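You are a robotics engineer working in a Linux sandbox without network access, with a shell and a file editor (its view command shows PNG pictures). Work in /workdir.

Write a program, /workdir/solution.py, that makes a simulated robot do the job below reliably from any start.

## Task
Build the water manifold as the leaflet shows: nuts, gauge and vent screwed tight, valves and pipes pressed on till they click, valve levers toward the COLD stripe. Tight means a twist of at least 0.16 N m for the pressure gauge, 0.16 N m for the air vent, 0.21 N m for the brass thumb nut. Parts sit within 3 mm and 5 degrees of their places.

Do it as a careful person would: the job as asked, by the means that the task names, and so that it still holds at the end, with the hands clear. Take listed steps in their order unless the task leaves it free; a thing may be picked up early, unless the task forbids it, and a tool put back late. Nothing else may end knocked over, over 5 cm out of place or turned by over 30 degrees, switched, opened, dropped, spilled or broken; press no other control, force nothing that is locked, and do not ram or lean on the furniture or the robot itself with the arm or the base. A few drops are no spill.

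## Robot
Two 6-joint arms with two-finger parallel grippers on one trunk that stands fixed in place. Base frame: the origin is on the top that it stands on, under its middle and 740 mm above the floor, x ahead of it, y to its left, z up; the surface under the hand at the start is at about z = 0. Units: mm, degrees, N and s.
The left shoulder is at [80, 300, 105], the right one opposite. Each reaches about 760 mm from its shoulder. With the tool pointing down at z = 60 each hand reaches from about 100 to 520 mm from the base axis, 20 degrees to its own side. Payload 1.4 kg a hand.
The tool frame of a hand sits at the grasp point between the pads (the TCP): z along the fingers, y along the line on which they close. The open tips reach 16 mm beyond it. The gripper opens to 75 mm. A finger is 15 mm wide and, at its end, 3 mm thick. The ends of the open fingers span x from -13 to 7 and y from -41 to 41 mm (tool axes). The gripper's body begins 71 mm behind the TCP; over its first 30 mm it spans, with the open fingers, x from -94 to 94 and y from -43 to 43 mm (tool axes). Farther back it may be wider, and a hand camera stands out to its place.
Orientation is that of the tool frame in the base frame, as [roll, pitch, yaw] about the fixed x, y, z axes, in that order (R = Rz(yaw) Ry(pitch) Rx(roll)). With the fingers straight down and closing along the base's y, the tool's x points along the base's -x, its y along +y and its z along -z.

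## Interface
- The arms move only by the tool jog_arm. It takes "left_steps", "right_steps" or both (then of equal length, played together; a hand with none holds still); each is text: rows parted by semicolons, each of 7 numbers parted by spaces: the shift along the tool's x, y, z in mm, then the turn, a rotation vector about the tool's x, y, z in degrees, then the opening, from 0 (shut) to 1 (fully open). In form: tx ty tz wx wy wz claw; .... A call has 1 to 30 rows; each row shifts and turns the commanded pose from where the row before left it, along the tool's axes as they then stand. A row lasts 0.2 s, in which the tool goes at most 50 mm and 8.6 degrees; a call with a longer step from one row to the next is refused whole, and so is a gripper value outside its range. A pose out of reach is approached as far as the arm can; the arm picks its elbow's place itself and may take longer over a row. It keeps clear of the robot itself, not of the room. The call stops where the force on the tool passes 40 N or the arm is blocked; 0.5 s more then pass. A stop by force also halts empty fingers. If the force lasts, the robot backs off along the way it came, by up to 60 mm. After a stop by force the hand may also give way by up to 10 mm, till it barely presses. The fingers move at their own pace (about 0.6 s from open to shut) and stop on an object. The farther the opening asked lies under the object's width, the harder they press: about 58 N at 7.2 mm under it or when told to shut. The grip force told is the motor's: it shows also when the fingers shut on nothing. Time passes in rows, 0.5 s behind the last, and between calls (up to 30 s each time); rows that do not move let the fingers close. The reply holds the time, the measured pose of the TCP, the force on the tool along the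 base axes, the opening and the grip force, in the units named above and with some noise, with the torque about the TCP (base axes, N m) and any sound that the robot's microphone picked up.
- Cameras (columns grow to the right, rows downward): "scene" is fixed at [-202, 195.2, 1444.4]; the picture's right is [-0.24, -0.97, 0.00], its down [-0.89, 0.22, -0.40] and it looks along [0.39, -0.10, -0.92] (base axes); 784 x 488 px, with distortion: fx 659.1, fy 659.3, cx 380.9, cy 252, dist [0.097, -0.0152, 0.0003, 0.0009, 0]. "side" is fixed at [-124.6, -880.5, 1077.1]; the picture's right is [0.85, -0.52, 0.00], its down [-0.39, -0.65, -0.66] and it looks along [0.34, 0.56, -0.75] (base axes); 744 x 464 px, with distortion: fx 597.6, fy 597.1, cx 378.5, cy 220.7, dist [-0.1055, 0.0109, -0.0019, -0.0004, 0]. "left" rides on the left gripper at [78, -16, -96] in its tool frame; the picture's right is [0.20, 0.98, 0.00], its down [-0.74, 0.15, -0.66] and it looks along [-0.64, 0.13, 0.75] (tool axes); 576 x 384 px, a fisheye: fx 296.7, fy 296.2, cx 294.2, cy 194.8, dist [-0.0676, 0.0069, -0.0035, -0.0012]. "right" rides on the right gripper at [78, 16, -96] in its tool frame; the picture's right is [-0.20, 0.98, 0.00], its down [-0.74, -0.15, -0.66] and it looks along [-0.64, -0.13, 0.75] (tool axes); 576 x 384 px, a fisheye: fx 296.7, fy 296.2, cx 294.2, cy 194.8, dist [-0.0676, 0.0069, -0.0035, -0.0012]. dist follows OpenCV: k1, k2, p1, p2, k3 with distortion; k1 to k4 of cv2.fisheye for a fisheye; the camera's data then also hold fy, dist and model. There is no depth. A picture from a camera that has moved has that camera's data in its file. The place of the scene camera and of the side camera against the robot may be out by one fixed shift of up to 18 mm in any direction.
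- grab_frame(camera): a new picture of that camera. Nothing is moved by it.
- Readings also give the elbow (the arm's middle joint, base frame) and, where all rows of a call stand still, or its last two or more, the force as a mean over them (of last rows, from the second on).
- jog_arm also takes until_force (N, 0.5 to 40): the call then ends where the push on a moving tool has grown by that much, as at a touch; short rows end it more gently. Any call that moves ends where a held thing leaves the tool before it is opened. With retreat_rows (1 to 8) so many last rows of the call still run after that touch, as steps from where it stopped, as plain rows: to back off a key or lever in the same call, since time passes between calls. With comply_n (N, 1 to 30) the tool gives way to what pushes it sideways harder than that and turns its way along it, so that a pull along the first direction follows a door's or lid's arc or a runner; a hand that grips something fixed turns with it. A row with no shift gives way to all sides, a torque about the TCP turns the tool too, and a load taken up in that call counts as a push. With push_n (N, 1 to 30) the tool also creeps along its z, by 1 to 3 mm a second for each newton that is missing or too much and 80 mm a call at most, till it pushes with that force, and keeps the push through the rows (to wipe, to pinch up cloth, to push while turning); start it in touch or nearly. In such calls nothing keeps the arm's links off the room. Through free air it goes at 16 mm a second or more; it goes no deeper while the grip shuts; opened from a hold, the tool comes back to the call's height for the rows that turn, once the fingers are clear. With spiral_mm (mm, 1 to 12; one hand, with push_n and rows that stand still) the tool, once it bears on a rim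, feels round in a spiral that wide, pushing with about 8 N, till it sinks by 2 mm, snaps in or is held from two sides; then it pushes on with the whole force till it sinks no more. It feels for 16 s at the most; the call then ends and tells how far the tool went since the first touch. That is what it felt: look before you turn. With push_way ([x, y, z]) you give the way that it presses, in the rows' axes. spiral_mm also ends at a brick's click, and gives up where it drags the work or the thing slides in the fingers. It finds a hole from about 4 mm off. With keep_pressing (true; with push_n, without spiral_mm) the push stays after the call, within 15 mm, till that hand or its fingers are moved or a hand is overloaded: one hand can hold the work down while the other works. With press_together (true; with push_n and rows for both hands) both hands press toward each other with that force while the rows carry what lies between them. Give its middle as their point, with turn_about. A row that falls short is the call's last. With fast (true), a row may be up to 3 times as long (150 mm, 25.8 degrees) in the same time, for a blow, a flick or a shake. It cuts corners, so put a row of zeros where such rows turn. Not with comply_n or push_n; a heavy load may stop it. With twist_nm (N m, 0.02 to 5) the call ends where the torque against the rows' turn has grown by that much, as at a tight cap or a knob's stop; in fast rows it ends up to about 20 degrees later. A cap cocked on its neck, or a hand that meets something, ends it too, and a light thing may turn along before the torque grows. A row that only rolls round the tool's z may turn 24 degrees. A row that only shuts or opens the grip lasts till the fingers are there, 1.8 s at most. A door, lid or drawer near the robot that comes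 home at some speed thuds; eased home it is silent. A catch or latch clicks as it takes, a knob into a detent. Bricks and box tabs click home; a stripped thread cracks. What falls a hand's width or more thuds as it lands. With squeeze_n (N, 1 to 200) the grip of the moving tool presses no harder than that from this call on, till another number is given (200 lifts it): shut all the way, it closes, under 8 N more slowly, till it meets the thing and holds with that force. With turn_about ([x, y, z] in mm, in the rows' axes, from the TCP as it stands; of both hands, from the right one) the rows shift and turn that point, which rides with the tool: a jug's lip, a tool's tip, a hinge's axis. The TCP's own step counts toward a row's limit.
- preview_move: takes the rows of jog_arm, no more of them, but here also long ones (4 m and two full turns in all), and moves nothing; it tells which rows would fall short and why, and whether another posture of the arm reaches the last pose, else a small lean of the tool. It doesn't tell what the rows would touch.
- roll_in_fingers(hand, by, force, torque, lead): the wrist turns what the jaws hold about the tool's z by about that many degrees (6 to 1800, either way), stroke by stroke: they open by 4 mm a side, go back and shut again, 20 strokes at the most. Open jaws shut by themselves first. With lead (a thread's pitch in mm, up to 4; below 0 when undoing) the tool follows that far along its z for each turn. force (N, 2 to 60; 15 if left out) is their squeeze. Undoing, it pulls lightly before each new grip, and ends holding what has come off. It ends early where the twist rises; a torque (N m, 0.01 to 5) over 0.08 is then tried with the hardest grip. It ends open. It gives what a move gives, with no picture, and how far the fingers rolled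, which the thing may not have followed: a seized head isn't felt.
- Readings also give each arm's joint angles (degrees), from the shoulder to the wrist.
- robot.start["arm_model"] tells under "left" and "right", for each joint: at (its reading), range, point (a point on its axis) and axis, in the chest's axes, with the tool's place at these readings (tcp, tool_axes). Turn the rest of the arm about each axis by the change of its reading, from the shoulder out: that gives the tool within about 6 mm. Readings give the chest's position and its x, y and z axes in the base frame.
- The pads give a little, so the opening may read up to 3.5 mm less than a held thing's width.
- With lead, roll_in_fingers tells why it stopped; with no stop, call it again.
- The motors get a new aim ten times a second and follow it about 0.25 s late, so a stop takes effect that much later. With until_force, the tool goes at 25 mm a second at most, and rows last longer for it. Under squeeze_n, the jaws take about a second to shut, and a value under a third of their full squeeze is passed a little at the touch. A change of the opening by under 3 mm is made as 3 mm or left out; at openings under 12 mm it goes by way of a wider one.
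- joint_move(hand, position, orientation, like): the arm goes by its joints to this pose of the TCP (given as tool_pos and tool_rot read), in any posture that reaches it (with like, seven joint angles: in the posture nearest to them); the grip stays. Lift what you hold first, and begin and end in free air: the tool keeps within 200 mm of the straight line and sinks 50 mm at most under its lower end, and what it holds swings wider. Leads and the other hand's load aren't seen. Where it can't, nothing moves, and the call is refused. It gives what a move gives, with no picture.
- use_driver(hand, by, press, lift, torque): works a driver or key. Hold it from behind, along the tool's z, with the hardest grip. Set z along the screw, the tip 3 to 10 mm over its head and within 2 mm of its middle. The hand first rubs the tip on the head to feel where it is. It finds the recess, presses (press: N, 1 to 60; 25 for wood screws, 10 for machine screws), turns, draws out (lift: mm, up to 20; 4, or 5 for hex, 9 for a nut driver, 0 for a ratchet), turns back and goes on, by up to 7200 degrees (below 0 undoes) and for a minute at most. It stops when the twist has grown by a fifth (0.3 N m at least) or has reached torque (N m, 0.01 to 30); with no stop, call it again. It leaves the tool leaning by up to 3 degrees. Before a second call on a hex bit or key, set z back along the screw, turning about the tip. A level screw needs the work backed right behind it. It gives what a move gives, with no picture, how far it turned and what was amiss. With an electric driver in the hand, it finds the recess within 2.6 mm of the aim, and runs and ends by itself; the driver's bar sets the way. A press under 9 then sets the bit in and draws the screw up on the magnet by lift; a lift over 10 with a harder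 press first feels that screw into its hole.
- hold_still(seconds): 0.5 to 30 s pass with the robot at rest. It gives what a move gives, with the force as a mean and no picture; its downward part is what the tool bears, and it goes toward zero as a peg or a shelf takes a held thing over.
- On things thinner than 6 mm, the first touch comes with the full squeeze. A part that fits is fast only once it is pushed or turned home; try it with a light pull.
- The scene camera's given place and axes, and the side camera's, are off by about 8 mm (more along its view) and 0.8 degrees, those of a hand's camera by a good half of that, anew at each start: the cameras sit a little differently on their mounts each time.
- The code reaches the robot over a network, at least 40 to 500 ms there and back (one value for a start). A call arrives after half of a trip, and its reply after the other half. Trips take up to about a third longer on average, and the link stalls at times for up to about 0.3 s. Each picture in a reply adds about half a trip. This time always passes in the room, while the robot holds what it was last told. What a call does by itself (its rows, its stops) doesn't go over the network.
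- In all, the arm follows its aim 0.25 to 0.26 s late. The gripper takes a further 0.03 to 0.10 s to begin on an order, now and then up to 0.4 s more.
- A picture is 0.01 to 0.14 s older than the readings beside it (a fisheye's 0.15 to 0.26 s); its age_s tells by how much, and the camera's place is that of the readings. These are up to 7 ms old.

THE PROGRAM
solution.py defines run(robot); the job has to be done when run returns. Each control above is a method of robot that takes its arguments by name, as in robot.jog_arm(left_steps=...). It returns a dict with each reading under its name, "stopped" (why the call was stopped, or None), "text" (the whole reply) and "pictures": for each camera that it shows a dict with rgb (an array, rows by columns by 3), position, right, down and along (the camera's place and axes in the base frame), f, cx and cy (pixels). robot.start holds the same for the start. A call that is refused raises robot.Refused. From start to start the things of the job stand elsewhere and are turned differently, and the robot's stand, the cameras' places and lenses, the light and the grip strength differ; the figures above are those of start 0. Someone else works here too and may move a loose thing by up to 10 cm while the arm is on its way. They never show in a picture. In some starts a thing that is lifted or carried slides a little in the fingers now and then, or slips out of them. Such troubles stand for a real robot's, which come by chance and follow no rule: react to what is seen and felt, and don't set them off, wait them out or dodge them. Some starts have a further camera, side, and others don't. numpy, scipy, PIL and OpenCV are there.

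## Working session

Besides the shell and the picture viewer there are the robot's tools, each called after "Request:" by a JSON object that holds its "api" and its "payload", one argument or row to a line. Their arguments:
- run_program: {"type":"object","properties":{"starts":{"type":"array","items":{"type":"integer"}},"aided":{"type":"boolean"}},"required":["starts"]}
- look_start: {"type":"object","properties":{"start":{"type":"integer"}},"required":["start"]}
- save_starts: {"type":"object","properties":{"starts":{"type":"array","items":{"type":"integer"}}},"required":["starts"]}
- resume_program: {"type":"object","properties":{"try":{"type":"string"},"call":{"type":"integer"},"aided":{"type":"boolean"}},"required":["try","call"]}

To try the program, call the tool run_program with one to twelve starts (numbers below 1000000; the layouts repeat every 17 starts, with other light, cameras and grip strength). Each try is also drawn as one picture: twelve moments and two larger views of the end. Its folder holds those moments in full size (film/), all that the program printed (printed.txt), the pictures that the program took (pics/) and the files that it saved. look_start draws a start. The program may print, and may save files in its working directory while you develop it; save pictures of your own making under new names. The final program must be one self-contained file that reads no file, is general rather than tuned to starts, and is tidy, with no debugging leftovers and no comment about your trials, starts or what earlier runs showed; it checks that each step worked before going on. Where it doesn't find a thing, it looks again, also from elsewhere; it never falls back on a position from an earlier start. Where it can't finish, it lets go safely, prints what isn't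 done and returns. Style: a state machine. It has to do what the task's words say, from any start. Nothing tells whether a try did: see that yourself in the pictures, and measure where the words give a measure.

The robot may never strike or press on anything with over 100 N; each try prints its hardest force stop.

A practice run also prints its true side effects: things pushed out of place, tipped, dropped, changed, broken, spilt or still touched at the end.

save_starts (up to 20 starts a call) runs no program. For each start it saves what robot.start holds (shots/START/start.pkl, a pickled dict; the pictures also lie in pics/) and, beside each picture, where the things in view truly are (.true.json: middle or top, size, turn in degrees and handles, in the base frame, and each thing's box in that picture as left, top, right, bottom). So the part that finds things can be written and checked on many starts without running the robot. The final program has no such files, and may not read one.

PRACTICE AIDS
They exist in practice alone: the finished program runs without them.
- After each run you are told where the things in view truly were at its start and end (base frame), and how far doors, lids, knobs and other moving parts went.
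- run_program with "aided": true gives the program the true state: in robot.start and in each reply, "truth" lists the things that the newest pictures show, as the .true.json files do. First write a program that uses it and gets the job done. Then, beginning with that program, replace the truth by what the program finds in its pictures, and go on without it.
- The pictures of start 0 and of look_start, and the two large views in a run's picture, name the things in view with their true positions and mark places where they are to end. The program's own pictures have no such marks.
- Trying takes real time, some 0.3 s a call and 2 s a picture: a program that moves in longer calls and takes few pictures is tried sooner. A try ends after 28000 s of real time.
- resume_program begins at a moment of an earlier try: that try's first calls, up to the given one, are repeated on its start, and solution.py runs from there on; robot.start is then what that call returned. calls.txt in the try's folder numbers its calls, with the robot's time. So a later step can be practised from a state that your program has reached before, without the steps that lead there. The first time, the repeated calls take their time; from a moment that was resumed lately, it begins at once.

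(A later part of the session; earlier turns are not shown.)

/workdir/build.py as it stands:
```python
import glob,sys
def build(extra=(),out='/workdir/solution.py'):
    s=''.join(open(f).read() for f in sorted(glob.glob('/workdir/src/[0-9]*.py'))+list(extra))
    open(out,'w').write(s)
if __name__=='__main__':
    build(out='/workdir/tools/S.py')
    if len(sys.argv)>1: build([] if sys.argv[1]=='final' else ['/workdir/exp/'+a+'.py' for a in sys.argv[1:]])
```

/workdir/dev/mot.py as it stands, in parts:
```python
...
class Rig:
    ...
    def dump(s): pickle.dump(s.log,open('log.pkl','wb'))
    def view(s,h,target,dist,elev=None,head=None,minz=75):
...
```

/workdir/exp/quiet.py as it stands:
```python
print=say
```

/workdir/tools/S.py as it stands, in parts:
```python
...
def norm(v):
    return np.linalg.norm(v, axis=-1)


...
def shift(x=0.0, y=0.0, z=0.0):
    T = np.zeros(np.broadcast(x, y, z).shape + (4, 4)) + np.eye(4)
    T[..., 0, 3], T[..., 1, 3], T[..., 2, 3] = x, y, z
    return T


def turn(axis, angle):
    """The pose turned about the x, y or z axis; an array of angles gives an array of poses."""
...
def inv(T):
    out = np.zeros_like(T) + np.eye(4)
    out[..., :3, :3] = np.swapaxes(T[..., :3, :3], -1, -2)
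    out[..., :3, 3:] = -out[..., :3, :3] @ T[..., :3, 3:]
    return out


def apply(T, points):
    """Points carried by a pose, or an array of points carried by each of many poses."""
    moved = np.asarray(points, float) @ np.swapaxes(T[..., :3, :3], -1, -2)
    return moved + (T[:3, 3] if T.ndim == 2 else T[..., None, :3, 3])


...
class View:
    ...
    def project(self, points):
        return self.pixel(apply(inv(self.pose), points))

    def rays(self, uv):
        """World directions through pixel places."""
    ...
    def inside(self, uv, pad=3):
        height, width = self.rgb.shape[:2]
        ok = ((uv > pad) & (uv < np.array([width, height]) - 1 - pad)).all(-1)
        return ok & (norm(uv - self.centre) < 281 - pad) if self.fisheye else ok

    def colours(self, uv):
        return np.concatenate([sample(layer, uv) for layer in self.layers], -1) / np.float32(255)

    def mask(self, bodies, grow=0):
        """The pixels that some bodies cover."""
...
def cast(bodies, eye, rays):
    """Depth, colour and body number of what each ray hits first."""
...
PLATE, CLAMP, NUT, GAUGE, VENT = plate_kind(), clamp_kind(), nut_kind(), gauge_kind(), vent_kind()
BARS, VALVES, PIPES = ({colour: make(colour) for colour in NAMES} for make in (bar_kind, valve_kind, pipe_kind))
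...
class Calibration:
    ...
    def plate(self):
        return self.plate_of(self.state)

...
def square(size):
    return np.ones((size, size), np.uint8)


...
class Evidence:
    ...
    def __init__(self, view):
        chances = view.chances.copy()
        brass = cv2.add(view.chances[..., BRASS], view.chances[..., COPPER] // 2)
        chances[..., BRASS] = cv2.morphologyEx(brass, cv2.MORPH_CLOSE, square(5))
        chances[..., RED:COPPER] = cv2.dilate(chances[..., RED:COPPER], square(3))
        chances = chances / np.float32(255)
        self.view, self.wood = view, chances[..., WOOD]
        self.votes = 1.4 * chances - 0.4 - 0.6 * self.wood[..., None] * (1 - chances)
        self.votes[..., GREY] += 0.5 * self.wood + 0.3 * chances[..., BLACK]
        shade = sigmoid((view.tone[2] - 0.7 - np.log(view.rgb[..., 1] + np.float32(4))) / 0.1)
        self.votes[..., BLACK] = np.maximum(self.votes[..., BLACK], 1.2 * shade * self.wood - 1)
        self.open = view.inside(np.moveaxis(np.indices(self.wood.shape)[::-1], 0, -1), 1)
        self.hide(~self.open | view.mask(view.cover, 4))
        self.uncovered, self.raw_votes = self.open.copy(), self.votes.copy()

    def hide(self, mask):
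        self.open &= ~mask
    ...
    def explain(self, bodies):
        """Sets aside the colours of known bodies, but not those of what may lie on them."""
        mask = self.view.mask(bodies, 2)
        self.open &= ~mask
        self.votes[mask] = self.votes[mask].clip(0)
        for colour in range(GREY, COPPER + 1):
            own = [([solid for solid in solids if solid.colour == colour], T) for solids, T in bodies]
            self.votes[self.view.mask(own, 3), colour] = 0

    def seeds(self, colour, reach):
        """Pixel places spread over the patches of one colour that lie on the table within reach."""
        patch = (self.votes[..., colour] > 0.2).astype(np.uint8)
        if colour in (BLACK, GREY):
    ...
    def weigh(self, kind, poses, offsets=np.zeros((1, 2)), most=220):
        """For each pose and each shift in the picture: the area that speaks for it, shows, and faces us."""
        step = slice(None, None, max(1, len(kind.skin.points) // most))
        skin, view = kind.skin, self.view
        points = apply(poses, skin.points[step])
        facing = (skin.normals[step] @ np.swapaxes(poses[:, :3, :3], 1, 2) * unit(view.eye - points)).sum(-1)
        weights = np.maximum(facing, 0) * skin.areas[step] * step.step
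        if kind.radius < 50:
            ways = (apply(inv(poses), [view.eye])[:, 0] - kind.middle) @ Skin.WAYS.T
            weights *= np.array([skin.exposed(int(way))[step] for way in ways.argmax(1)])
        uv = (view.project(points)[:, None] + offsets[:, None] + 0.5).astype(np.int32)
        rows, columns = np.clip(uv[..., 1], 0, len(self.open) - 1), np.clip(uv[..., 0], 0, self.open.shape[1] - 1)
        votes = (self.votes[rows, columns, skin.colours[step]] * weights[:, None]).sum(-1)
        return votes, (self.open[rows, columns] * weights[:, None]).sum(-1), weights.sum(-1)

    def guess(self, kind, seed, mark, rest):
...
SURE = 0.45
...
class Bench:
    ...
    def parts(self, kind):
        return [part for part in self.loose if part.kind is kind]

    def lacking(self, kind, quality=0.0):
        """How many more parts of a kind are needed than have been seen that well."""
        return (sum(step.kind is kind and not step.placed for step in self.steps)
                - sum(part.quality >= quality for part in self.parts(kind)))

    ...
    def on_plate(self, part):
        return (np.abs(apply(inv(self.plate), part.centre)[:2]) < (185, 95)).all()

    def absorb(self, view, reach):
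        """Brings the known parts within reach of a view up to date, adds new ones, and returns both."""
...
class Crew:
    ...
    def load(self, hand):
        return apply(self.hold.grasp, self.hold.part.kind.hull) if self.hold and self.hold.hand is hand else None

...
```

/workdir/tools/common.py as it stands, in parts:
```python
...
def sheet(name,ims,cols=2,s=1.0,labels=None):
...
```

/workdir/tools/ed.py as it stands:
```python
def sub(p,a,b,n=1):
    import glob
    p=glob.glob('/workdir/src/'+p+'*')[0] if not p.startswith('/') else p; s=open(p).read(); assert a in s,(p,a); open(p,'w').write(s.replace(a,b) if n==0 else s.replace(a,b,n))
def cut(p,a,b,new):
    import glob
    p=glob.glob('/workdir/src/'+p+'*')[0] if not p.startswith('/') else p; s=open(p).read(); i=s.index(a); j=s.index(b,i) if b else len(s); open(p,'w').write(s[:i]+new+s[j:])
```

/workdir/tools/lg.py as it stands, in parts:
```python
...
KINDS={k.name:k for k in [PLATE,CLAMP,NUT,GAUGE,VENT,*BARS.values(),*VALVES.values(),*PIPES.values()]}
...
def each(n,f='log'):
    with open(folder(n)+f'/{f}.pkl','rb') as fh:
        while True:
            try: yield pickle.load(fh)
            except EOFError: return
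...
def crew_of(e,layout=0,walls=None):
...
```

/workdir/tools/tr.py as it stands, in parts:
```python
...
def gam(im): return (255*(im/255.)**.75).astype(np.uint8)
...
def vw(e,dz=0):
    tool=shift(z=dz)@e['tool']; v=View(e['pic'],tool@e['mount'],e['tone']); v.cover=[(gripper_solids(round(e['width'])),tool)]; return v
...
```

```bash
cd /workdir; ls -t tools/*.py | head -6; cat tools/t98.py | head -60
```

```text
tools/S.py
tools/t98.py
tools/t97.py
tools/t96.py
tools/t94.py
tools/t95.py
from lg import *
import pickle,time,collections,S
H=pickle.load(open('hard.pkl','rb')); rng=np.random.default_rng(int(sys.argv[1])); tally=collections.Counter()
for trial in range(20):
    n,e,i=H[rng.integers(len(H))]; C=crew_of(e,n); B=C.bench; B.loose=[p for p in B.loose if p.hole]
    k=int(rng.choice([8,9,10,11,12,13])); step=B.steps[k]; kind=step.kind
    for j,s in enumerate(B.steps): s.placed=s.fast=j<8 or (8<=j<11 and (k>10 or k>7 and j!=k and rng.random()<.5)) or (11<=j<14 and k>10 and j!=k and rng.random()<.5)
    for _ in range(200):
        rest=kind.rests[1]; T=shift(rng.uniform(-90,90),rng.uniform(-13,13),6)@turn('z',rng.choice([0,180])+rng.normal(0,12))@rest
        if np.abs(apply(T,kind.hull)[:,1]).max()<25.5 and np.abs(apply(T,kind.hull)[:,0]).max()<117: break
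    part=Part(kind,B.plate@T,0.7); B.loose.append(part); ch=np.random.default_rng(0)
    tools,widths,unsafe=map(np.concatenate,zip(*(pinches(kind,part.pose,ch) for _ in range(10)))); out=[]
    for lee in (0,2.5,5,7.5):
        B.leeway=lee; res=np.zeros(4,int)
        for h in C.hands:
            t=Terrain(B.heights([part]),h.arm,0.); ok=h.arm.reach(tools)>2.5; q=h.arm.solve(tools[ok]); w=widths[ok]; fing=np.zeros(len(q),bool); al=fing.copy()
            for x in np.unique(w):
                m=w==x; fing[m]=t.clear(apply(tools[ok][m],finger_points(min(int(x)+7,75))),TIGHT)&t.clear(apply(tools[ok][m],finger_points(int(x)+2)),TIGHT); al[m]=fing[m]&t.admits(q[m],min(int(x)+7,75),TIGHT)
            res+=[ok.sum(),fing.sum(),al.sum(),(al&(w<45)).sum()]
        out.append(res.tolist()[1:])
    print(trial,[j for j in range(8,14) if B.steps[j].placed],apply(T,kind.middle).round(),len(tools),res[0],out,flush=True)
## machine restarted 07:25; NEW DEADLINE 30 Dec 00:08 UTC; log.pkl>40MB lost
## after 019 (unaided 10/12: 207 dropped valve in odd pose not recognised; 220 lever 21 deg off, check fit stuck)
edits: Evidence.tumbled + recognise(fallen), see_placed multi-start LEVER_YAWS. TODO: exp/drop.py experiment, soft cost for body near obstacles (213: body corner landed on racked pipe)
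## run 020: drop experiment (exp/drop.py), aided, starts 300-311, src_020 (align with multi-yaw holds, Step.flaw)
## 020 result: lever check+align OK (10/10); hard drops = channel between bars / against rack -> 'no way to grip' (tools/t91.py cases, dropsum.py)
```

```bash
cd /workdir; cat src/03_vision.py
```

```text
# ------------------------------------------------------------------------------------ vision

WOOD, GREY, BLACK, RED, BLUE, BRASS, COPPER = range(7)


def sigmoid(x):
    return 1 / (1 + np.exp(np.clip(-x, -30, 30)))


def wood_tone(pictures):
    """The table's tint and brightness, against which all colours are judged."""
    small = [cv2.GaussianBlur(rgb, (0, 0), 1.5)[::4, ::4].reshape(-1, 3) for rgb in pictures]
    r, g, b = np.log(np.vstack(small).astype(np.float32) + 4).T
    warmth = 0.5 * (r - g) - 0.86 * (b - g)
    wood = (g > 3.9) & (warmth > 0.17) & (warmth < 0.55) & (r - g < 0.35)
    return np.median(np.c_[r - g, b - g, g][wood if wood.any() else slice(None)], 0)


def classify(rgb, tone):
    """For each pixel, how likely each of the seven colours is."""
    r, g, b = np.moveaxis(np.log(cv2.GaussianBlur(rgb.astype(np.float32), (0, 0), 0.6) + 4), -1, 0)
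    u, v, light = r - g - tone[0], b - g - tone[1], g - tone[2]
    cool, hue = -0.5 * u + 0.86 * v, np.degrees(np.arctan2(-v, u))
    warm = sigmoid((np.maximum(np.maximum(u, -v), 0.75 * (u - v)) - 0.25) / 0.04)
    red, brass = sigmoid((26 - hue) / 4), sigmoid((hue - 63) / 3)
    blue = (1 - warm) * sigmoid((cool - 0.52) / 0.06)
    dark = sigmoid((-0.5 - light) / 0.1)
    rest = 1 - warm - blue
    neutral = rest * sigmoid((cool - 0.1 + 0.05 * dark) / 0.025)
    return np.stack([rest - neutral, neutral * (1 - dark), neutral * dark, warm * red, blue,
                     warm * brass, warm * (1 - red) * (1 - brass)], -1)


def sample(image, uv):
    """Bilinear values of an image at a two-dimensional array of pixel places."""
    uv = uv.astype(np.float32)
    return cv2.remap(image, uv[..., 0], uv[..., 1], cv2.INTER_LINEAR,
                     borderMode=cv2.BORDER_REPLICATE)


def given_pose(picture):
    u, _, v = np.linalg.svd(np.array([picture[k] for k in ("right", "down", "along")]).T)
    T = shift(*picture["position"])
    T[:3, :3] = u @ v
    return T


class View:
    """A picture with its lens, its pose and the bodies that hide things in it."""

    def __init__(self, picture, pose, tone):
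        self.rgb, self.pose, self.tone, self.cover = picture["rgb"], pose, tone, []
        self.focal = np.array([picture["f"], picture.get("fy", picture["f"])])
        self.centre = np.array([picture["cx"], picture["cy"]])
        self.fisheye = picture.get("model") == "fisheye"
        self.dist = np.array(picture.get("dist", [0] * 5), float)
        self.set_colours(classify(self.rgb, tone))

    def set_colours(self, chances):
        self.chances = (255 * chances + 0.5).clip(0, 255).astype(np.uint8)
        self.layers = [np.ascontiguousarray(c) for c in np.split(self.chances, [4], -1)]

    @property
    def eye(self):
        return self.pose[:3, 3]

    def pixel(self, X):
        """Pixel places of points in the camera's frame."""
        x, y, z, k = X[..., 0], X[..., 1], X[..., 2], self.dist
        if self.fisheye:
            r = np.hypot(x, y) + 1e-9
            t = np.arctan2(r, z)
            s = np.minimum(t * t, 2.0)
            gain = t * (1 + s * (k[0] + s * (k[1] + s * (k[2] + s * k[3])))) / r
            return np.stack([x * gain, y * gain], -1) * self.focal + self.centre
        x, y = x / np.maximum(z, 1e-3), y / np.maximum(z, 1e-3)
        s = np.minimum(x * x + y * y, 2.0)
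        gain = 1 + s * (k[0] + s * (k[1] + s * k[4]))
        return np.stack([x * gain + 2 * k[2] * x * y + k[3] * (s + 2 * x * x),
                         y * gain + 2 * k[3] * x * y + k[2] * (s + 2 * y * y)],
                        -1) * self.focal + self.centre

    def project(self, points):
        return self.pixel(apply(inv(self.pose), points))

    def rays(self, uv):
        """World directions through pixel places."""
        m, k = (np.asarray(uv, float) - self.centre) / self.focal, self.dist
        if self.fisheye:
            t = d = norm(m)[..., None] + 1e-9
            for _ in range(8):
                s = np.minimum(t * t, 2.0)
                t = d / (1 + s * (k[0] + s * (k[1] + s * (k[2] + s * k[3]))))
            X = np.concatenate([m / d * np.sin(t), np.cos(t)], -1)
        else:
            X = np.concatenate([m, np.ones_like(m[..., :1])], -1)
            for _ in range(12):
                X[..., :2] += (uv - self.pixel(X)) / self.focal
        return unit(X) @ self.pose[:3, :3].T

    def on_level(self, uv, z):
        d = self.rays(uv)
        return self.eye + d * ((z - self.eye[2]) / np.minimum(d[..., 2], -0.02))[..., None]

    def inside(self, uv, pad=3):
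        height, width = self.rgb.shape[:2]
        ok = ((uv > pad) & (uv < np.array([width, height]) - 1 - pad)).all(-1)
        return ok & (norm(uv - self.centre) < 281 - pad) if self.fisheye else ok

    def colours(self, uv):
        return np.concatenate([sample(layer, uv) for layer in self.layers], -1) / np.float32(255)

    def mask(self, bodies, grow=0):
        """The pixels that some bodies cover."""
        out = np.zeros(self.rgb.shape[:2], np.uint8)
        for solids, T in bodies:
            seen = inv(self.pose) @ T
            for solid in solids:
                for piece in solid.pieces:
                    X = apply(seen, piece)
                    X = X[X[:, 2] > 0.1 * norm(X)]
                    if len(X) > 2:
                        corners = cv2.convexHull(self.pixel(X).round().astype(np.int32))
                        cv2.fillConvexPoly(out, corners, 1)
        return cv2.dilate(out, np.ones((2 * grow + 1,) * 2, np.uint8)) > 0

    def edges(self, uv, outline, reach):
        """How far along its normal each outline point's edge lies, and how clear that edge is."""
        normal, rows = outline.normal, np.arange(len(uv))
        stride, width = max(1.0, reach / 10), 3
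        half = int(np.ceil(reach / stride))
        along = (np.arange(-half - width, half + width) + 0.5) * stride
        chance = self.colours(uv[:, None] + normal[:, None] * along[:, None])
        inner = chance[rows, :, outline.inner]
        outer = np.where(outline.outer[:, None] < 0, 1 - inner,
                         0.7 * chance[rows, :, outline.outer] + 0.3 * (1 - inner))
        total = np.pad(np.cumsum(inner - outer, 1), ((0, 0), (1, 0)))
        step = (2 * total[:, width:-width] - total[:, :-2 * width] - total[:, 2 * width:]) / (2 * width)
        offsets = np.arange(-half, half + 1) * stride
        best = np.argmax(step * np.exp(-0.5 * (offsets / reach) ** 2), 1)
        offset, clarity = offsets[best], np.clip(step[rows, best], 0, 1)
        if stride > 1:
            return offset, clarity
        along = offset[:, None] + np.arange(-3.5, 3.6, 0.5)
        shade = sample(self.rgb, uv[:, None] + normal[:, None] * along[..., None]).astype(float)
        change = shade[:, -5:].mean(1) - shade[:, :5].mean(1)
        profile = (shade * unit(change)[:, None]).sum(2)
        slope = profile[:, 3:] - profile[:, :-3]
        j = 2 + np.argmax(slope[:, 2:-2], 1)
        before, peak, after = slope[rows, j - 1], slope[rows, j], slope[rows, j + 1]
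        fine = np.clip(0.5 * (before - after) / np.minimum(before - 2 * peak + after, -1e-6), -1, 1)
        contrast = norm(change) ** 2
        return offset + (j + fine) * 0.5 - 2.75, clarity * contrast / (contrast + 225)


class Solid:
    """A convex piece of one colour. Its edges count toward a fit's score as much as it is traced."""

    def __init__(self, points, colour, traced=True):
        hull = ConvexHull(points)
        P = self.points = hull.points
        self.colour, self.traced = colour, traced
        _, first, face = np.unique(np.round(hull.equations, 4) + 0.0, axis=0,
                                   return_index=True, return_inverse=True)
        self.planes, self.triangles = hull.equations[first], P[hull.simplices]
        self.normals = hull.equations[:, :3]
        edges = np.array([(*np.delete(hull.simplices[i], k), face[i], face[j])
                          for i, near in enumerate(hull.neighbors) for k, j in enumerate(near)
                          if face[i] < face[j]])
        self.ends, self.faces = edges[:, :2], edges[:, 2:]
        self.middle = (P.min(0) + P.max(0)) / 2
        self.radius = norm(P - self.middle).max()
        self.pieces = self.cut(40.0)

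    def placed(self, T):
        return Solid(apply(T, self.points), self.colour, self.traced)

    def cut(self, length):
        """The corners of slices no longer than the given length."""
        axis = np.ptp(self.points, axis=0).argmax()
        low, high = self.points[:, axis].min(), self.points[:, axis].max()
        count = int(np.ceil((high - low) / length))
        if count == 1:
            return [self.points]
        a, b = self.points[self.ends[:, 0]], self.points[self.ends[:, 1]]
        span = (b - a)[:, axis] + 1e-9
        pieces = []
        for start, end in itertools.pairwise(np.linspace(low, high, count + 1)):
            t = np.clip((np.array([[start], [end]]) - a[:, axis]) / span, 0, 1)
            P = (a + (b - a) * t[..., None]).reshape(-1, 3)
            P = P[(P[:, axis] > start - 1e-3) & (P[:, axis] < end + 1e-3)]
            pieces.append(np.unique(P.round(2), axis=0))
        return pieces


def box(x, y, z, colour, traced=True):
    return Solid(grid(x, y, z), colour, traced)


def drum(width, z, colour, at=np.eye(4), sides=20, phase=0.0, traced=True):
    """A cylinder along z, or a cone if two widths are given."""
    widths = np.broadcast_to(width, 2) * (1.008 if sides > 8 else 1.0)
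    points = np.vstack([ring(w / 2, level, sides, phase=phase) for w, level in zip(widths, z)])
    return Solid(apply(at, points), colour, traced)


class Skin:
    """Points spread evenly over the outside of some solids, with their normals and colours."""

    WAYS = unit([way for way in grid(*[range(-2, 3)] * 3) if np.abs(way).max() == 2])

    def __init__(self, solids, spacing):
        chance, found = np.random.default_rng(0), []
        for solid in solids:
            a, b, c = np.moveaxis(solid.triangles, 1, 0)
            areas = np.cumsum(norm(np.cross(b - a, c - a))) / 2 / spacing ** 2
            weight = 2.0 if solid.colour in (GREY, WOOD) and areas[-1] > 300 else 1.0
            k = np.searchsorted(areas, np.arange(0.5, areas[-1], weight ** 3))
            shares = chance.dirichlet(np.ones(3), len(k))
            P, N = (solid.triangles[k] * shares[..., None]).sum(1), solid.normals[k]
            outside = np.all([((P + out * N) @ s.planes[:, :3].T + s.planes[:, 3]).max(1) > 0
                              for s in solids for out in (0.05, 0.6)], 0)
            if solid.colour != WOOD:
                found.append(np.c_[P, N, np.full((len(k), 2), (solid.colour, weight ** 3 * spacing ** 2))][outside])
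        found = np.vstack(found)
        self.points, self.normals, self.areas = found[:, :3], found[:, 3:6], found[:, 7]
        self.colours, self.solids = found[:, 6].astype(int), solids

    @functools.cache
    def exposed(self, way):
        """Which points the solids themselves do not hide from one of the ways."""
        eye = 2000 * self.WAYS[way]
        hidden = cast([(self.solids, np.eye(4))], eye, unit(self.points - eye))[0] < norm(self.points - eye) - 1
        return ~hidden | (self.normals @ self.WAYS[way] < 0.05)


def cast(bodies, eye, rays):
    """Depth, colour and body number of what each ray hits first."""
    depth, colour, owner = np.full(len(rays), 1e9), np.full(len(rays), -1), np.full(len(rays), -1)
    for number, (solids, T) in enumerate(bodies):
        origin, d = (eye - T[:3, 3]) @ T[:3, :3], rays @ T[:3, :3]
        middles = np.array([s.middle for s in solids]) - origin
        spare = norm(middles) ** 2 - np.array([s.radius for s in solids]) ** 2
        near = (middles @ d.T > np.sqrt(np.maximum(spare, 0))[:, None]) | (spare < 0)[:, None]
        for k in np.flatnonzero(near.any(1)):
            planes, i = solids[k].planes, np.flatnonzero(near[k])
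            slope = planes[:, :3] @ d[i].T
            t = -(planes[:, :3] @ origin + planes[:, 3])[:, None] / np.where(
                np.abs(slope) < 1e-12, 1e-12, slope)
            leaving = slope > -1e-12
            enter, leave = np.where(leaving, -1e9, t).max(0), np.where(leaving, t, 1e9).min(0)
            hit = (enter < leave) & (enter > 0) & (enter < depth[i])
            depth[i[hit]], colour[i[hit]], owner[i[hit]] = enter[hit], solids[k].colour, number
    return depth, colour, owner


@dataclass
class Outline:
    """Points of a body where two colours meet in a view, with their normals in the picture."""
    points: np.ndarray
    normal: np.ndarray
    inner: np.ndarray
    outer: np.ndarray
    weight: np.ndarray


def trace(view, solids, T, others, spacing):
    seen = inv(view.pose) @ T
    eye = inv(seen)[:3, 3]
    ends, owner = [], []
    for k, solid in enumerate(solids):
        if solid.traced:
            front = (solid.planes[:, :3] @ eye + solid.planes[:, 3] > 0)[solid.faces]
            ends.append(solid.points[solid.ends[front[:, 0] != front[:, 1]]])
            owner += [k] * len(ends[-1])
    a, b = np.moveaxis(np.vstack(ends), 1, 0)
    counts = np.radians(angle_between(a - eye, b - eye)) * view.focal[0] / spacing
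    starts = np.r_[0, np.cumsum(counts)]
    marks = np.arange(0.5, starts[-1])
    edge = np.searchsorted(starts, marks) - 1
    P = a[edge] + (b - a)[edge] * ((marks - starts[edge]) / counts[edge])[:, None]
    X = apply(seen, P)
    uv = view.pixel(X)
    ok = view.inside(uv) & (X[:, 2] > 5)
    P, uv, depth, along, owner = P[ok], uv[ok], norm(X[ok]), (b - a)[edge[ok]], np.array(owner, int)[edge[ok]]
    out = unit(np.cross(P - eye, along))
    out *= np.sign(((P - np.array([s.middle for s in solids])[owner]) * out).sum(1))[:, None]
    normal = unit((view.pixel(apply(seen, P + along * 1e-3)) - uv)[:, ::-1] * [1, -1])
    normal *= np.sign(((view.pixel(apply(seen, P + out * 0.1)) - uv) * normal).sum(1))[:, None]
    pixel_size = (depth / view.focal[0])[:, None]
    rays = unit(np.vstack([P + out * pixel_size * k - eye for k in (-0.15, -1.6, 0.9, 2.2)]))
    hits = cast([(solids, T), *view.cover, *others], view.eye, rays @ T[:3, :3].T)
    far, colour, body = (h.reshape(4, -1) for h in hits)
    inner, weight = (np.array([getattr(s, name) for s in solids])[owner] for name in ("colour", "traced"))
    rimmed = (inner == GREY) & (colour[2] == BLACK) & (colour[3] < 0) & (body[2] == 0)
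    ok = ((body[0] == 0) & (far[0] > depth - 4) & (colour[0] == inner) & (colour[1] == inner)
          & (colour[2] != inner) & ((colour[3] == colour[2]) | rimmed))
    return Outline(P[ok], normal[ok], inner[ok], colour[3][ok], weight[ok] * 1.0)


def outline_slopes(view, T, outline):
    """Pixel places of an outline, and how its points move along their normals with the pose."""
    seen = inv(view.pose) @ T
    X = apply(seen, outline.points)
    uv = view.pixel(X)
    G = np.stack([((view.pixel(X + 0.01 * seen[:3, k]) - uv) * outline.normal).sum(1) * 100
                  for k in range(3)], 1)
    return uv, np.c_[G, np.radians(np.cross(outline.points, G))]


@dataclass
class Fit:
    """A fitted pose, what the picture tells about it, and the share of edges that were found."""
    pose: np.ndarray
    information: np.ndarray
    score: float = 0.0
    count: int = 0


def belief(T, place, angle, axes=np.eye(4)):
    """The information matrix of spreads that are given along the axes of another pose."""
    R = np.kron(np.eye(2), axes[:3, :3].T @ T[:3, :3])
    spreads = np.r_[np.broadcast_to(place, 3), np.broadcast_to(angle, 3)]
    return R.T @ np.diag(spreads ** -2.0) @ R


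def fit(view, solids, T, prior, others=(), reaches=(8, 4, 2), anchor=None):
    """Moves a body from pose T until its outline lies on the picture's edges."""
    anchor = T if anchor is None else anchor
    for reach in reaches:
        outline = trace(view, solids, T, others, 4.5 if reach > 5 else 3.0)
        if len(outline.points) < 8:
            return Fit(T, np.zeros((6, 6)))
        for _ in range(2):
            uv, J = outline_slopes(view, T, outline)
            offset, clarity = view.edges(uv, outline, reach)
            clarity, x, away = clarity * (clarity > 0.15), np.zeros(6), untwist(inv(anchor) @ T)
            for scale in reach * np.array([0.6, 0.4, 0.25, 0.25]):
                weight = clarity / ((1 + ((offset - J @ x) / scale) ** 2) * max(1.0, scale)) ** 2
                information = (J.T * weight) @ J
                x = np.linalg.solve(information + prior, J.T @ (weight * offset) - prior @ away)
            T = T @ twist(x)
    found = np.minimum(2 * clarity, 1) * np.exp(-0.5 * ((offset - J @ x) / 0.9) ** 2)
    return Fit(T, information, float(np.average(found, weights=outline.weight)), len(found))
```

```bash
cd /workdir/tools; cat > t99.py <<'EOF'
"""benchmark: loose parts lying on the plate. python t99.py collect | run PART"""
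from lg import *
import pickle,time,collections
def kind_of(name):
    for k in KINDS.values():
        w=k.name.split()
        if k not in (PLATE,*BARS.values()) and all(x in name for x in w): return k
if sys.argv[1]=='collect':
    out=[]
    for run in [f'021_start{n}' for n in range(320,332)]+[f'020_start{n}' for n in range(300,312)]:
        try: L=list(each(run))
        except Exception as x: print(run,x); continue
        last=None
        for e in L:
            if not e['truth'] or e['plate'] is None or e['hold'] or e['t']<250: continue
            C=None; P=[t for t in e['truth'] if 'backplate' in t['name']]
            if not P: continue
            Tt=shift(*P[0]['centre'][:2])@turn('z',P[0]['yaw'])
            for t in e['truth']:
                k=kind_of(t['name'])
                if k is None: continue
                rel=apply(inv(Tt),t['centre'])
                if not (np.abs(rel[:2])<(165,75)).all(): continue
                C=C or crew_of(e,int(run[-3:]))
                if any(s.kind is k and s.placed and norm(apply(s.seat,k.middle)-rel)<12 for s in C.bench.steps): continue
                if any(s.kind is k and norm(apply(s.seat,k.middle)-rel)<5 for s in C.bench.steps): continue
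                c=apply(e['plate'],rel); v=vw(e)
                if norm(c-v.eye)<520 and v.inside(v.project(c),30):
                    key=(k.name,tuple((rel/5).round()))
                    if sum(o[4]==key and o[0]==run for o in out)<3: out.append((run,e,k.name,c,key))
        print(run,len(out),flush=True)
    pickle.dump(out,open('onplate.pkl','wb'))
else:
    out=pickle.load(open('onplate.pkl','rb')); res=[]
    for j,(run,e,name,c,key) in list(enumerate(out))[int(sys.argv[2])::2]:
        C=crew_of(e,int(run[-3:])); B=C.bench; k=KINDS[name]; B.loose=[p for p in B.loose if p.hole or not B.on_plate(p)]
        for s in B.steps:
            if s.kind is k and not s.placed: break
        while B.lacking(k,SURE)<1 and B.parts(k): B.loose.remove(min(B.parts(k),key=lambda p:p.quality))
        B.dropped={k}; v=vw(e); old=list(B.loose); t0=time.process_time(); seen=B.absorb(v,520); new=[p for p in seen if p not in old and B.on_plate(p)]
        d=[norm(p.centre-c) for p in new if p.kind is k]
        r='right' if d and min(d)<7 else 'near' if d and min(d)<14 else 'wrong' if d and min(d)<80 else 'miss'
        ph=sum(1 for p in new if not any(kind_of(t['name']) is p.kind and norm(p.centre-t['centre'])<80 for t in e['truth']))
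        print(j,run,e['n'],name,r,'phantoms',ph,'dist',round(norm(c-v.eye)),'z',round(c[2]),'err',[(p.centre-c).round().tolist() for p in new if p.kind is k],round(time.process_time()-t0,1),flush=True)
EOF
time python t99.py collect | tail -3; ls -la onplate.pkl
```

```text
020_start309 189
020_start310 189
020_start311 198
-rw-r--r-- 1 agent agent 161956181 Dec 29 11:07 onplate.pkl
real	0m56.597s
user	0m53.061s
sys	0m3.215s
```

```bash
cd /workdir/tools; cat > bench99.sh <<'EOF'
#!/bin/bash
cd /workdir/tools; export OMP_NUM_THREADS=1
python t99.py run 0 > /tmp/b_$1.0 2>&1 & python t99.py run 1 > /tmp/b_$1.1 2>&1; wait
cat /tmp/b_$1.0 /tmp/b_$1.1 | sort -n > /tmp/b_$1
python - <<E
import re,collections
T=collections.defaultdict(collections.Counter); t=0
for l in open('/tmp/b_$1'):
    m=re.match(r'\d+ \S+ \d+ (.*) (right|near|wrong|miss) phantoms (\d+) dist (\d+).* ([\d.]+)$',l)
    if not m: print(l[:200]); continue
    k=m[1].split()[-1]; T[k][m[2]]+=1; T[k]['ph']+=int(m[3]); T['all'][m[2]]+=1; T['all']['ph']+=int(m[3]); t+=float(m[5])
for k in sorted(T): print(k,[(x,T[k][x]) for x in ('right','near','wrong','miss','ph')])
print('cpu',t)
E
EOF
chmod +x bench99.sh; time ./bench99.sh base
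```

```text
all [('right', 77), ('near', 16), ('wrong', 23), ('miss', 82), ('ph', 56)]
clamp [('right', 0), ('near', 1), ('wrong', 10), ('miss', 14), ('ph', 1)]
gauge [('right', 8), ('near', 3), ('wrong', 0), ('miss', 13), ('ph', 4)]
nut [('right', 18), ('near', 2), ('wrong', 3), ('miss', 7), ('ph', 6)]
valve [('right', 40), ('near', 10), ('wrong', 9), ('miss', 43), ('ph', 44)]
vent [('right', 11), ('near', 0), ('wrong', 1), ('miss', 5), ('ph', 1)]
cpu 374.1999999999997
real	3m18.268s
user	6m17.962s
sys	0m7.877s
```

```bash
cd /workdir; cp -r src old/src_021b; cat > /tmp/e1.py <<'EOF'
from ed import *
sub('07',"""        self.uncovered, self.raw_votes = self.open.copy(), self.votes.copy()
""","""        self.uncovered, self.raw_votes = self.open.copy(), self.votes.copy()
        self.depths = None
""")
sub('07',"""            self.votes[self.view.mask(own, 3), colour] = 0
""","""            self.votes[self.view.mask(own, 3), colour] = 0
        coarse, depths = np.argwhere(mask[1::3, 1::3]), np.full(mask[::3, ::3].shape, 1e9, np.float32)
        depths[tuple(coarse.T)] = cast(bodies, self.view.eye, self.view.rays(3 * coarse[:, ::-1] + 1))[0]
        self.depths = cv2.dilate(depths, square(3))
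""")
sub('07',"""        votes = (self.votes[rows, columns, skin.colours[step]] * weights[:, None]).sum(-1)
        return votes, (self.open[rows, columns] * weights[:, None]).sum(-1), weights.sum(-1)
""","""        counted = weights[:, None]
        if self.depths is not None:
            counted = counted * (norm(points - view.eye)[:, None] < self.depths[rows // 3, columns // 3] + 8)
        votes = (self.votes[rows, columns, skin.colours[step]] * counted).sum(-1)
        return votes, (self.open[rows, columns] * counted).sum(-1), weights.sum(-1)
""")
EOF
PYTHONPATH=tools python /tmp/e1.py && python build.py && cd tools && time ./bench99.sh depth
```

```text
all [('right', 80), ('near', 13), ('wrong', 16), ('miss', 89), ('ph', 53)]
clamp [('right', 1), ('near', 1), ('wrong', 6), ('miss', 17), ('ph', 1)]
gauge [('right', 8), ('near', 3), ('wrong', 0), ('miss', 13), ('ph', 4)]
nut [('right', 18), ('near', 2), ('wrong', 3), ('miss', 7), ('ph', 6)]
valve [('right', 42), ('near', 7), ('wrong', 6), ('miss', 47), ('ph', 41)]
vent [('right', 11), ('near', 0), ('wrong', 1), ('miss', 5), ('ph', 1)]
cpu 430.7000000000001
real	3m48.929s
user	7m4.418s
sys	0m18.144s
```

```bash
cd /workdir/tools; grep -E "clamp" /tmp/b_depth | cut -c1-150; grep -E "valve (miss|wrong)" /tmp/b_depth | awk '$10<330' | cut -c1-150
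```

```text
31 021_start322 80 clamp miss phantoms 0 dist 237 z 53 err [] 4.4
32 021_start322 81 clamp miss phantoms 1 dist 274 z 53 err [] 2.5
33 021_start322 82 clamp wrong phantoms 0 dist 154 z 53 err [[4.0, 10.0, -27.0]] 3.2
34 021_start322 95 clamp miss phantoms 0 dist 202 z 53 err [[42.0, -113.0, -41.0]] 4.7
35 021_start322 96 clamp right phantoms 0 dist 195 z 53 err [[-0.0, 1.0, 0.0]] 3.1
36 021_start322 97 clamp miss phantoms 0 dist 138 z 53 err [] 2.6
37 021_start322 99 clamp miss phantoms 0 dist 252 z 48 err [] 5.2
38 021_start322 101 clamp miss phantoms 0 dist 301 z 48 err [] 3.9
39 021_start322 103 clamp miss phantoms 0 dist 258 z 48 err [] 2.8
88 021_start326 129 clamp miss phantoms 0 dist 249 z 69 err [] 1.4
89 021_start326 130 clamp miss phantoms 0 dist 236 z 69 err [[-14.0, 77.0, -48.0]] 3.5
90 021_start326 131 clamp miss phantoms 0 dist 193 z 69 err [] 1.3
91 021_start326 136 clamp miss phantoms 0 dist 269 z 52 err [] 1.9
92 021_start326 144 clamp wrong phantoms 0 dist 242 z 52 err [[14.0, -20.0, -40.0]] 3.8
142 021_start330 76 clamp miss phantoms 0 dist 205 z 48 err [] 2.4
143 021_start330 76 clamp miss phantoms 0 dist 205 z 48 err [] 2.5
144 021_start330 77 clamp miss phantoms 0 dist 282 z 48 err [] 1.2
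145 021_start330 77 clamp miss phantoms 0 dist 272 z 48 err [] 1.2
146 021_start330 79 clamp miss phantoms 0 dist 247 z 48 err [] 4.4
147 021_start330 80 clamp miss phantoms 0 dist 156 z 48 err [] 0.6
148 021_start330 123 clamp wrong phantoms 0 dist 145 z 60 err [[6.0, 18.0, -34.0]] 4.1
149 021_start330 124 clamp wrong phantoms 0 dist 174 z 60 err [[-22.0, 18.0, -40.0]] 4.3
174 020_start302 37 clamp near phantoms 0 dist 217 z 53 err [[1.0, -2.0, -11.0]] 3.6
175 020_start302 38 clamp wrong phantoms 0 dist 193 z 53 err [[0.0, -8.0, -12.0]] 1.3
176 020_start302 39 clamp wrong phantoms 0 dist 154 z 53 err [[-2.0, -43.0, -7.0], [22.0, 45.0, -19.0]] 2.5
2 021_start320 57 red valve miss phantoms 1 dist 327 z 25 err [] 1.7
5 021_start320 91 red valve miss phantoms 0 dist 266 z 36 err [] 1.5
6 021_start320 92 red valve miss phantoms 1 dist 315 z 36 err [] 1.8
7 021_start320 93 red valve miss phantoms 0 dist 292 z 36 err [] 1.3
41 021_start323 37 blue valve miss phantoms 0 dist 317 z 36 err [] 2.2
47 021_start323 120 red valve miss phantoms 0 dist 197 z 31 err [] 1.5
48 021_start323 121 red valve miss phantoms 0 dist 199 z 31 err [] 2.2
60 021_start324 64 red valve miss phantoms 0 dist 238 z 39 err [] 2.0
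61 021_start324 78 red valve miss phantoms 0 dist 318 z 31 err [] 1.9
65 021_start324 108 blue valve miss phantoms 0 dist 198 z 34 err [] 1.7
93 021_start326 144 red valve miss phantoms 0 dist 267 z 34 err [] 2.0
98 021_start327 79 blue valve miss phantoms 0 dist 305 z 17 err [] 1.8
99 021_start327 80 red valve miss phantoms 0 dist 199 z 35 err [] 1.4
100 021_start327 80 blue valve miss phantoms 0 dist 227 z 17 err [] 1.3
102 021_start327 81 blue valve miss phantoms 0 dist 181 z 17 err [] 2.7
109 021_start328 61 red valve miss phantoms 0 dist 224 z 66 err [] 2.1
110 021_start328 62 red valve miss phantoms 1 dist 295 z 66 err [] 1.9
111 021_start328 63 red valve miss phantoms 3 dist 278 z 66 err [] 2.0
113 021_start328 70 red valve miss phantoms 1 dist 289 z 22 err [] 2.8
114 021_start328 71 red valve miss phantoms 0 dist 297 z 22 err [] 1.2
116 021_start328 105 red valve miss phantoms 0 dist 186 z 31 err [] 1.6
117 021_start328 106 red valve miss phantoms 0 dist 190 z 31 err [] 2.1
118 021_start328 111 red valve miss phantoms 1 dist 262 z 23 err [] 2.2
150 021_start331 67 red valve miss phantoms 0 dist 244 z 34 err [] 1.0
151 021_start331 68 red valve miss phantoms 0 dist 259 z 34 err [] 1.7
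153 021_start331 78 red valve miss phantoms 0 dist 248 z 44 err [[-1.0, 121.0, -9.0]] 1.3
155 021_start331 86 red valve miss phantoms 0 dist 285 z 43 err [] 0.6
156 021_start331 94 red valve miss phantoms 0 dist 187 z 42 err [] 1.9
158 021_start331 108 blue valve wrong phantoms 0 dist 276 z 39 err [[3.0, -7.0, -16.0]] 2.6
159 021_start331 109 red valve miss phantoms 1 dist 315 z 42 err [] 2.3
165 020_start300 87 blue valve miss phantoms 1 dist 250 z 70 err [] 1.8
166 020_start300 88 blue valve wrong phantoms 1 dist 272 z 70 err [[3.0, -35.0, -49.0]] 1.6
167 020_start300 89 blue valve wrong phantoms 1 dist 243 z 70 err [[-2.0, -36.0, -49.0]] 1.6
168 020_start300 135 red valve miss phantoms 1 dist 209 z 89 err [] 2.3
169 020_start300 136 red valve miss phantoms 0 dist 220 z 89 err [] 1.9
170 020_start300 137 red valve miss phantoms 1 dist 226 z 89 err [] 2.7
177 020_start303 126 blue valve miss phantoms 1 dist 268 z 39 err [] 1.7
178 020_start303 127 blue valve miss phantoms 1 dist 296 z 39 err [] 1.3
195 020_start311 97 red valve wrong phantoms 1 dist 272 z 22 err [[-36.0, 69.0, -4.0]] 2.6
197 020_start311 98 red valve wrong phantoms 1 dist 180 z 22 err [[-38.0, 70.0, -2.0]] 1.6
```

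```bash
cd /workdir/tools; cat > t100.py <<'EOF'
from lg import *
out=pickle.load(open('onplate.pkl','rb')); ims=[];lab=[]
for j in map(int,sys.argv[1:]):
    run,e,name,c,key=out[j]; v=vw(e); u=v.project(c); x,y=int(np.clip(u[0]-100,0,376)),int(np.clip(u[1]-75,0,234))
    im=gam(v.rgb).copy(); cv2.circle(im,(int(u[0]),int(u[1])),2,(0,255,0),-1); ims.append(im[y:y+150,x:x+200]); lab.append(f'{j} {name}')
sheet('a',ims,4,1.7,lab)
EOF
python t100.py 31 33 36 37 88 91 142 146 147 148 174 175 5 47 65 99 116 150 156 177
```

```text
(no output)
```

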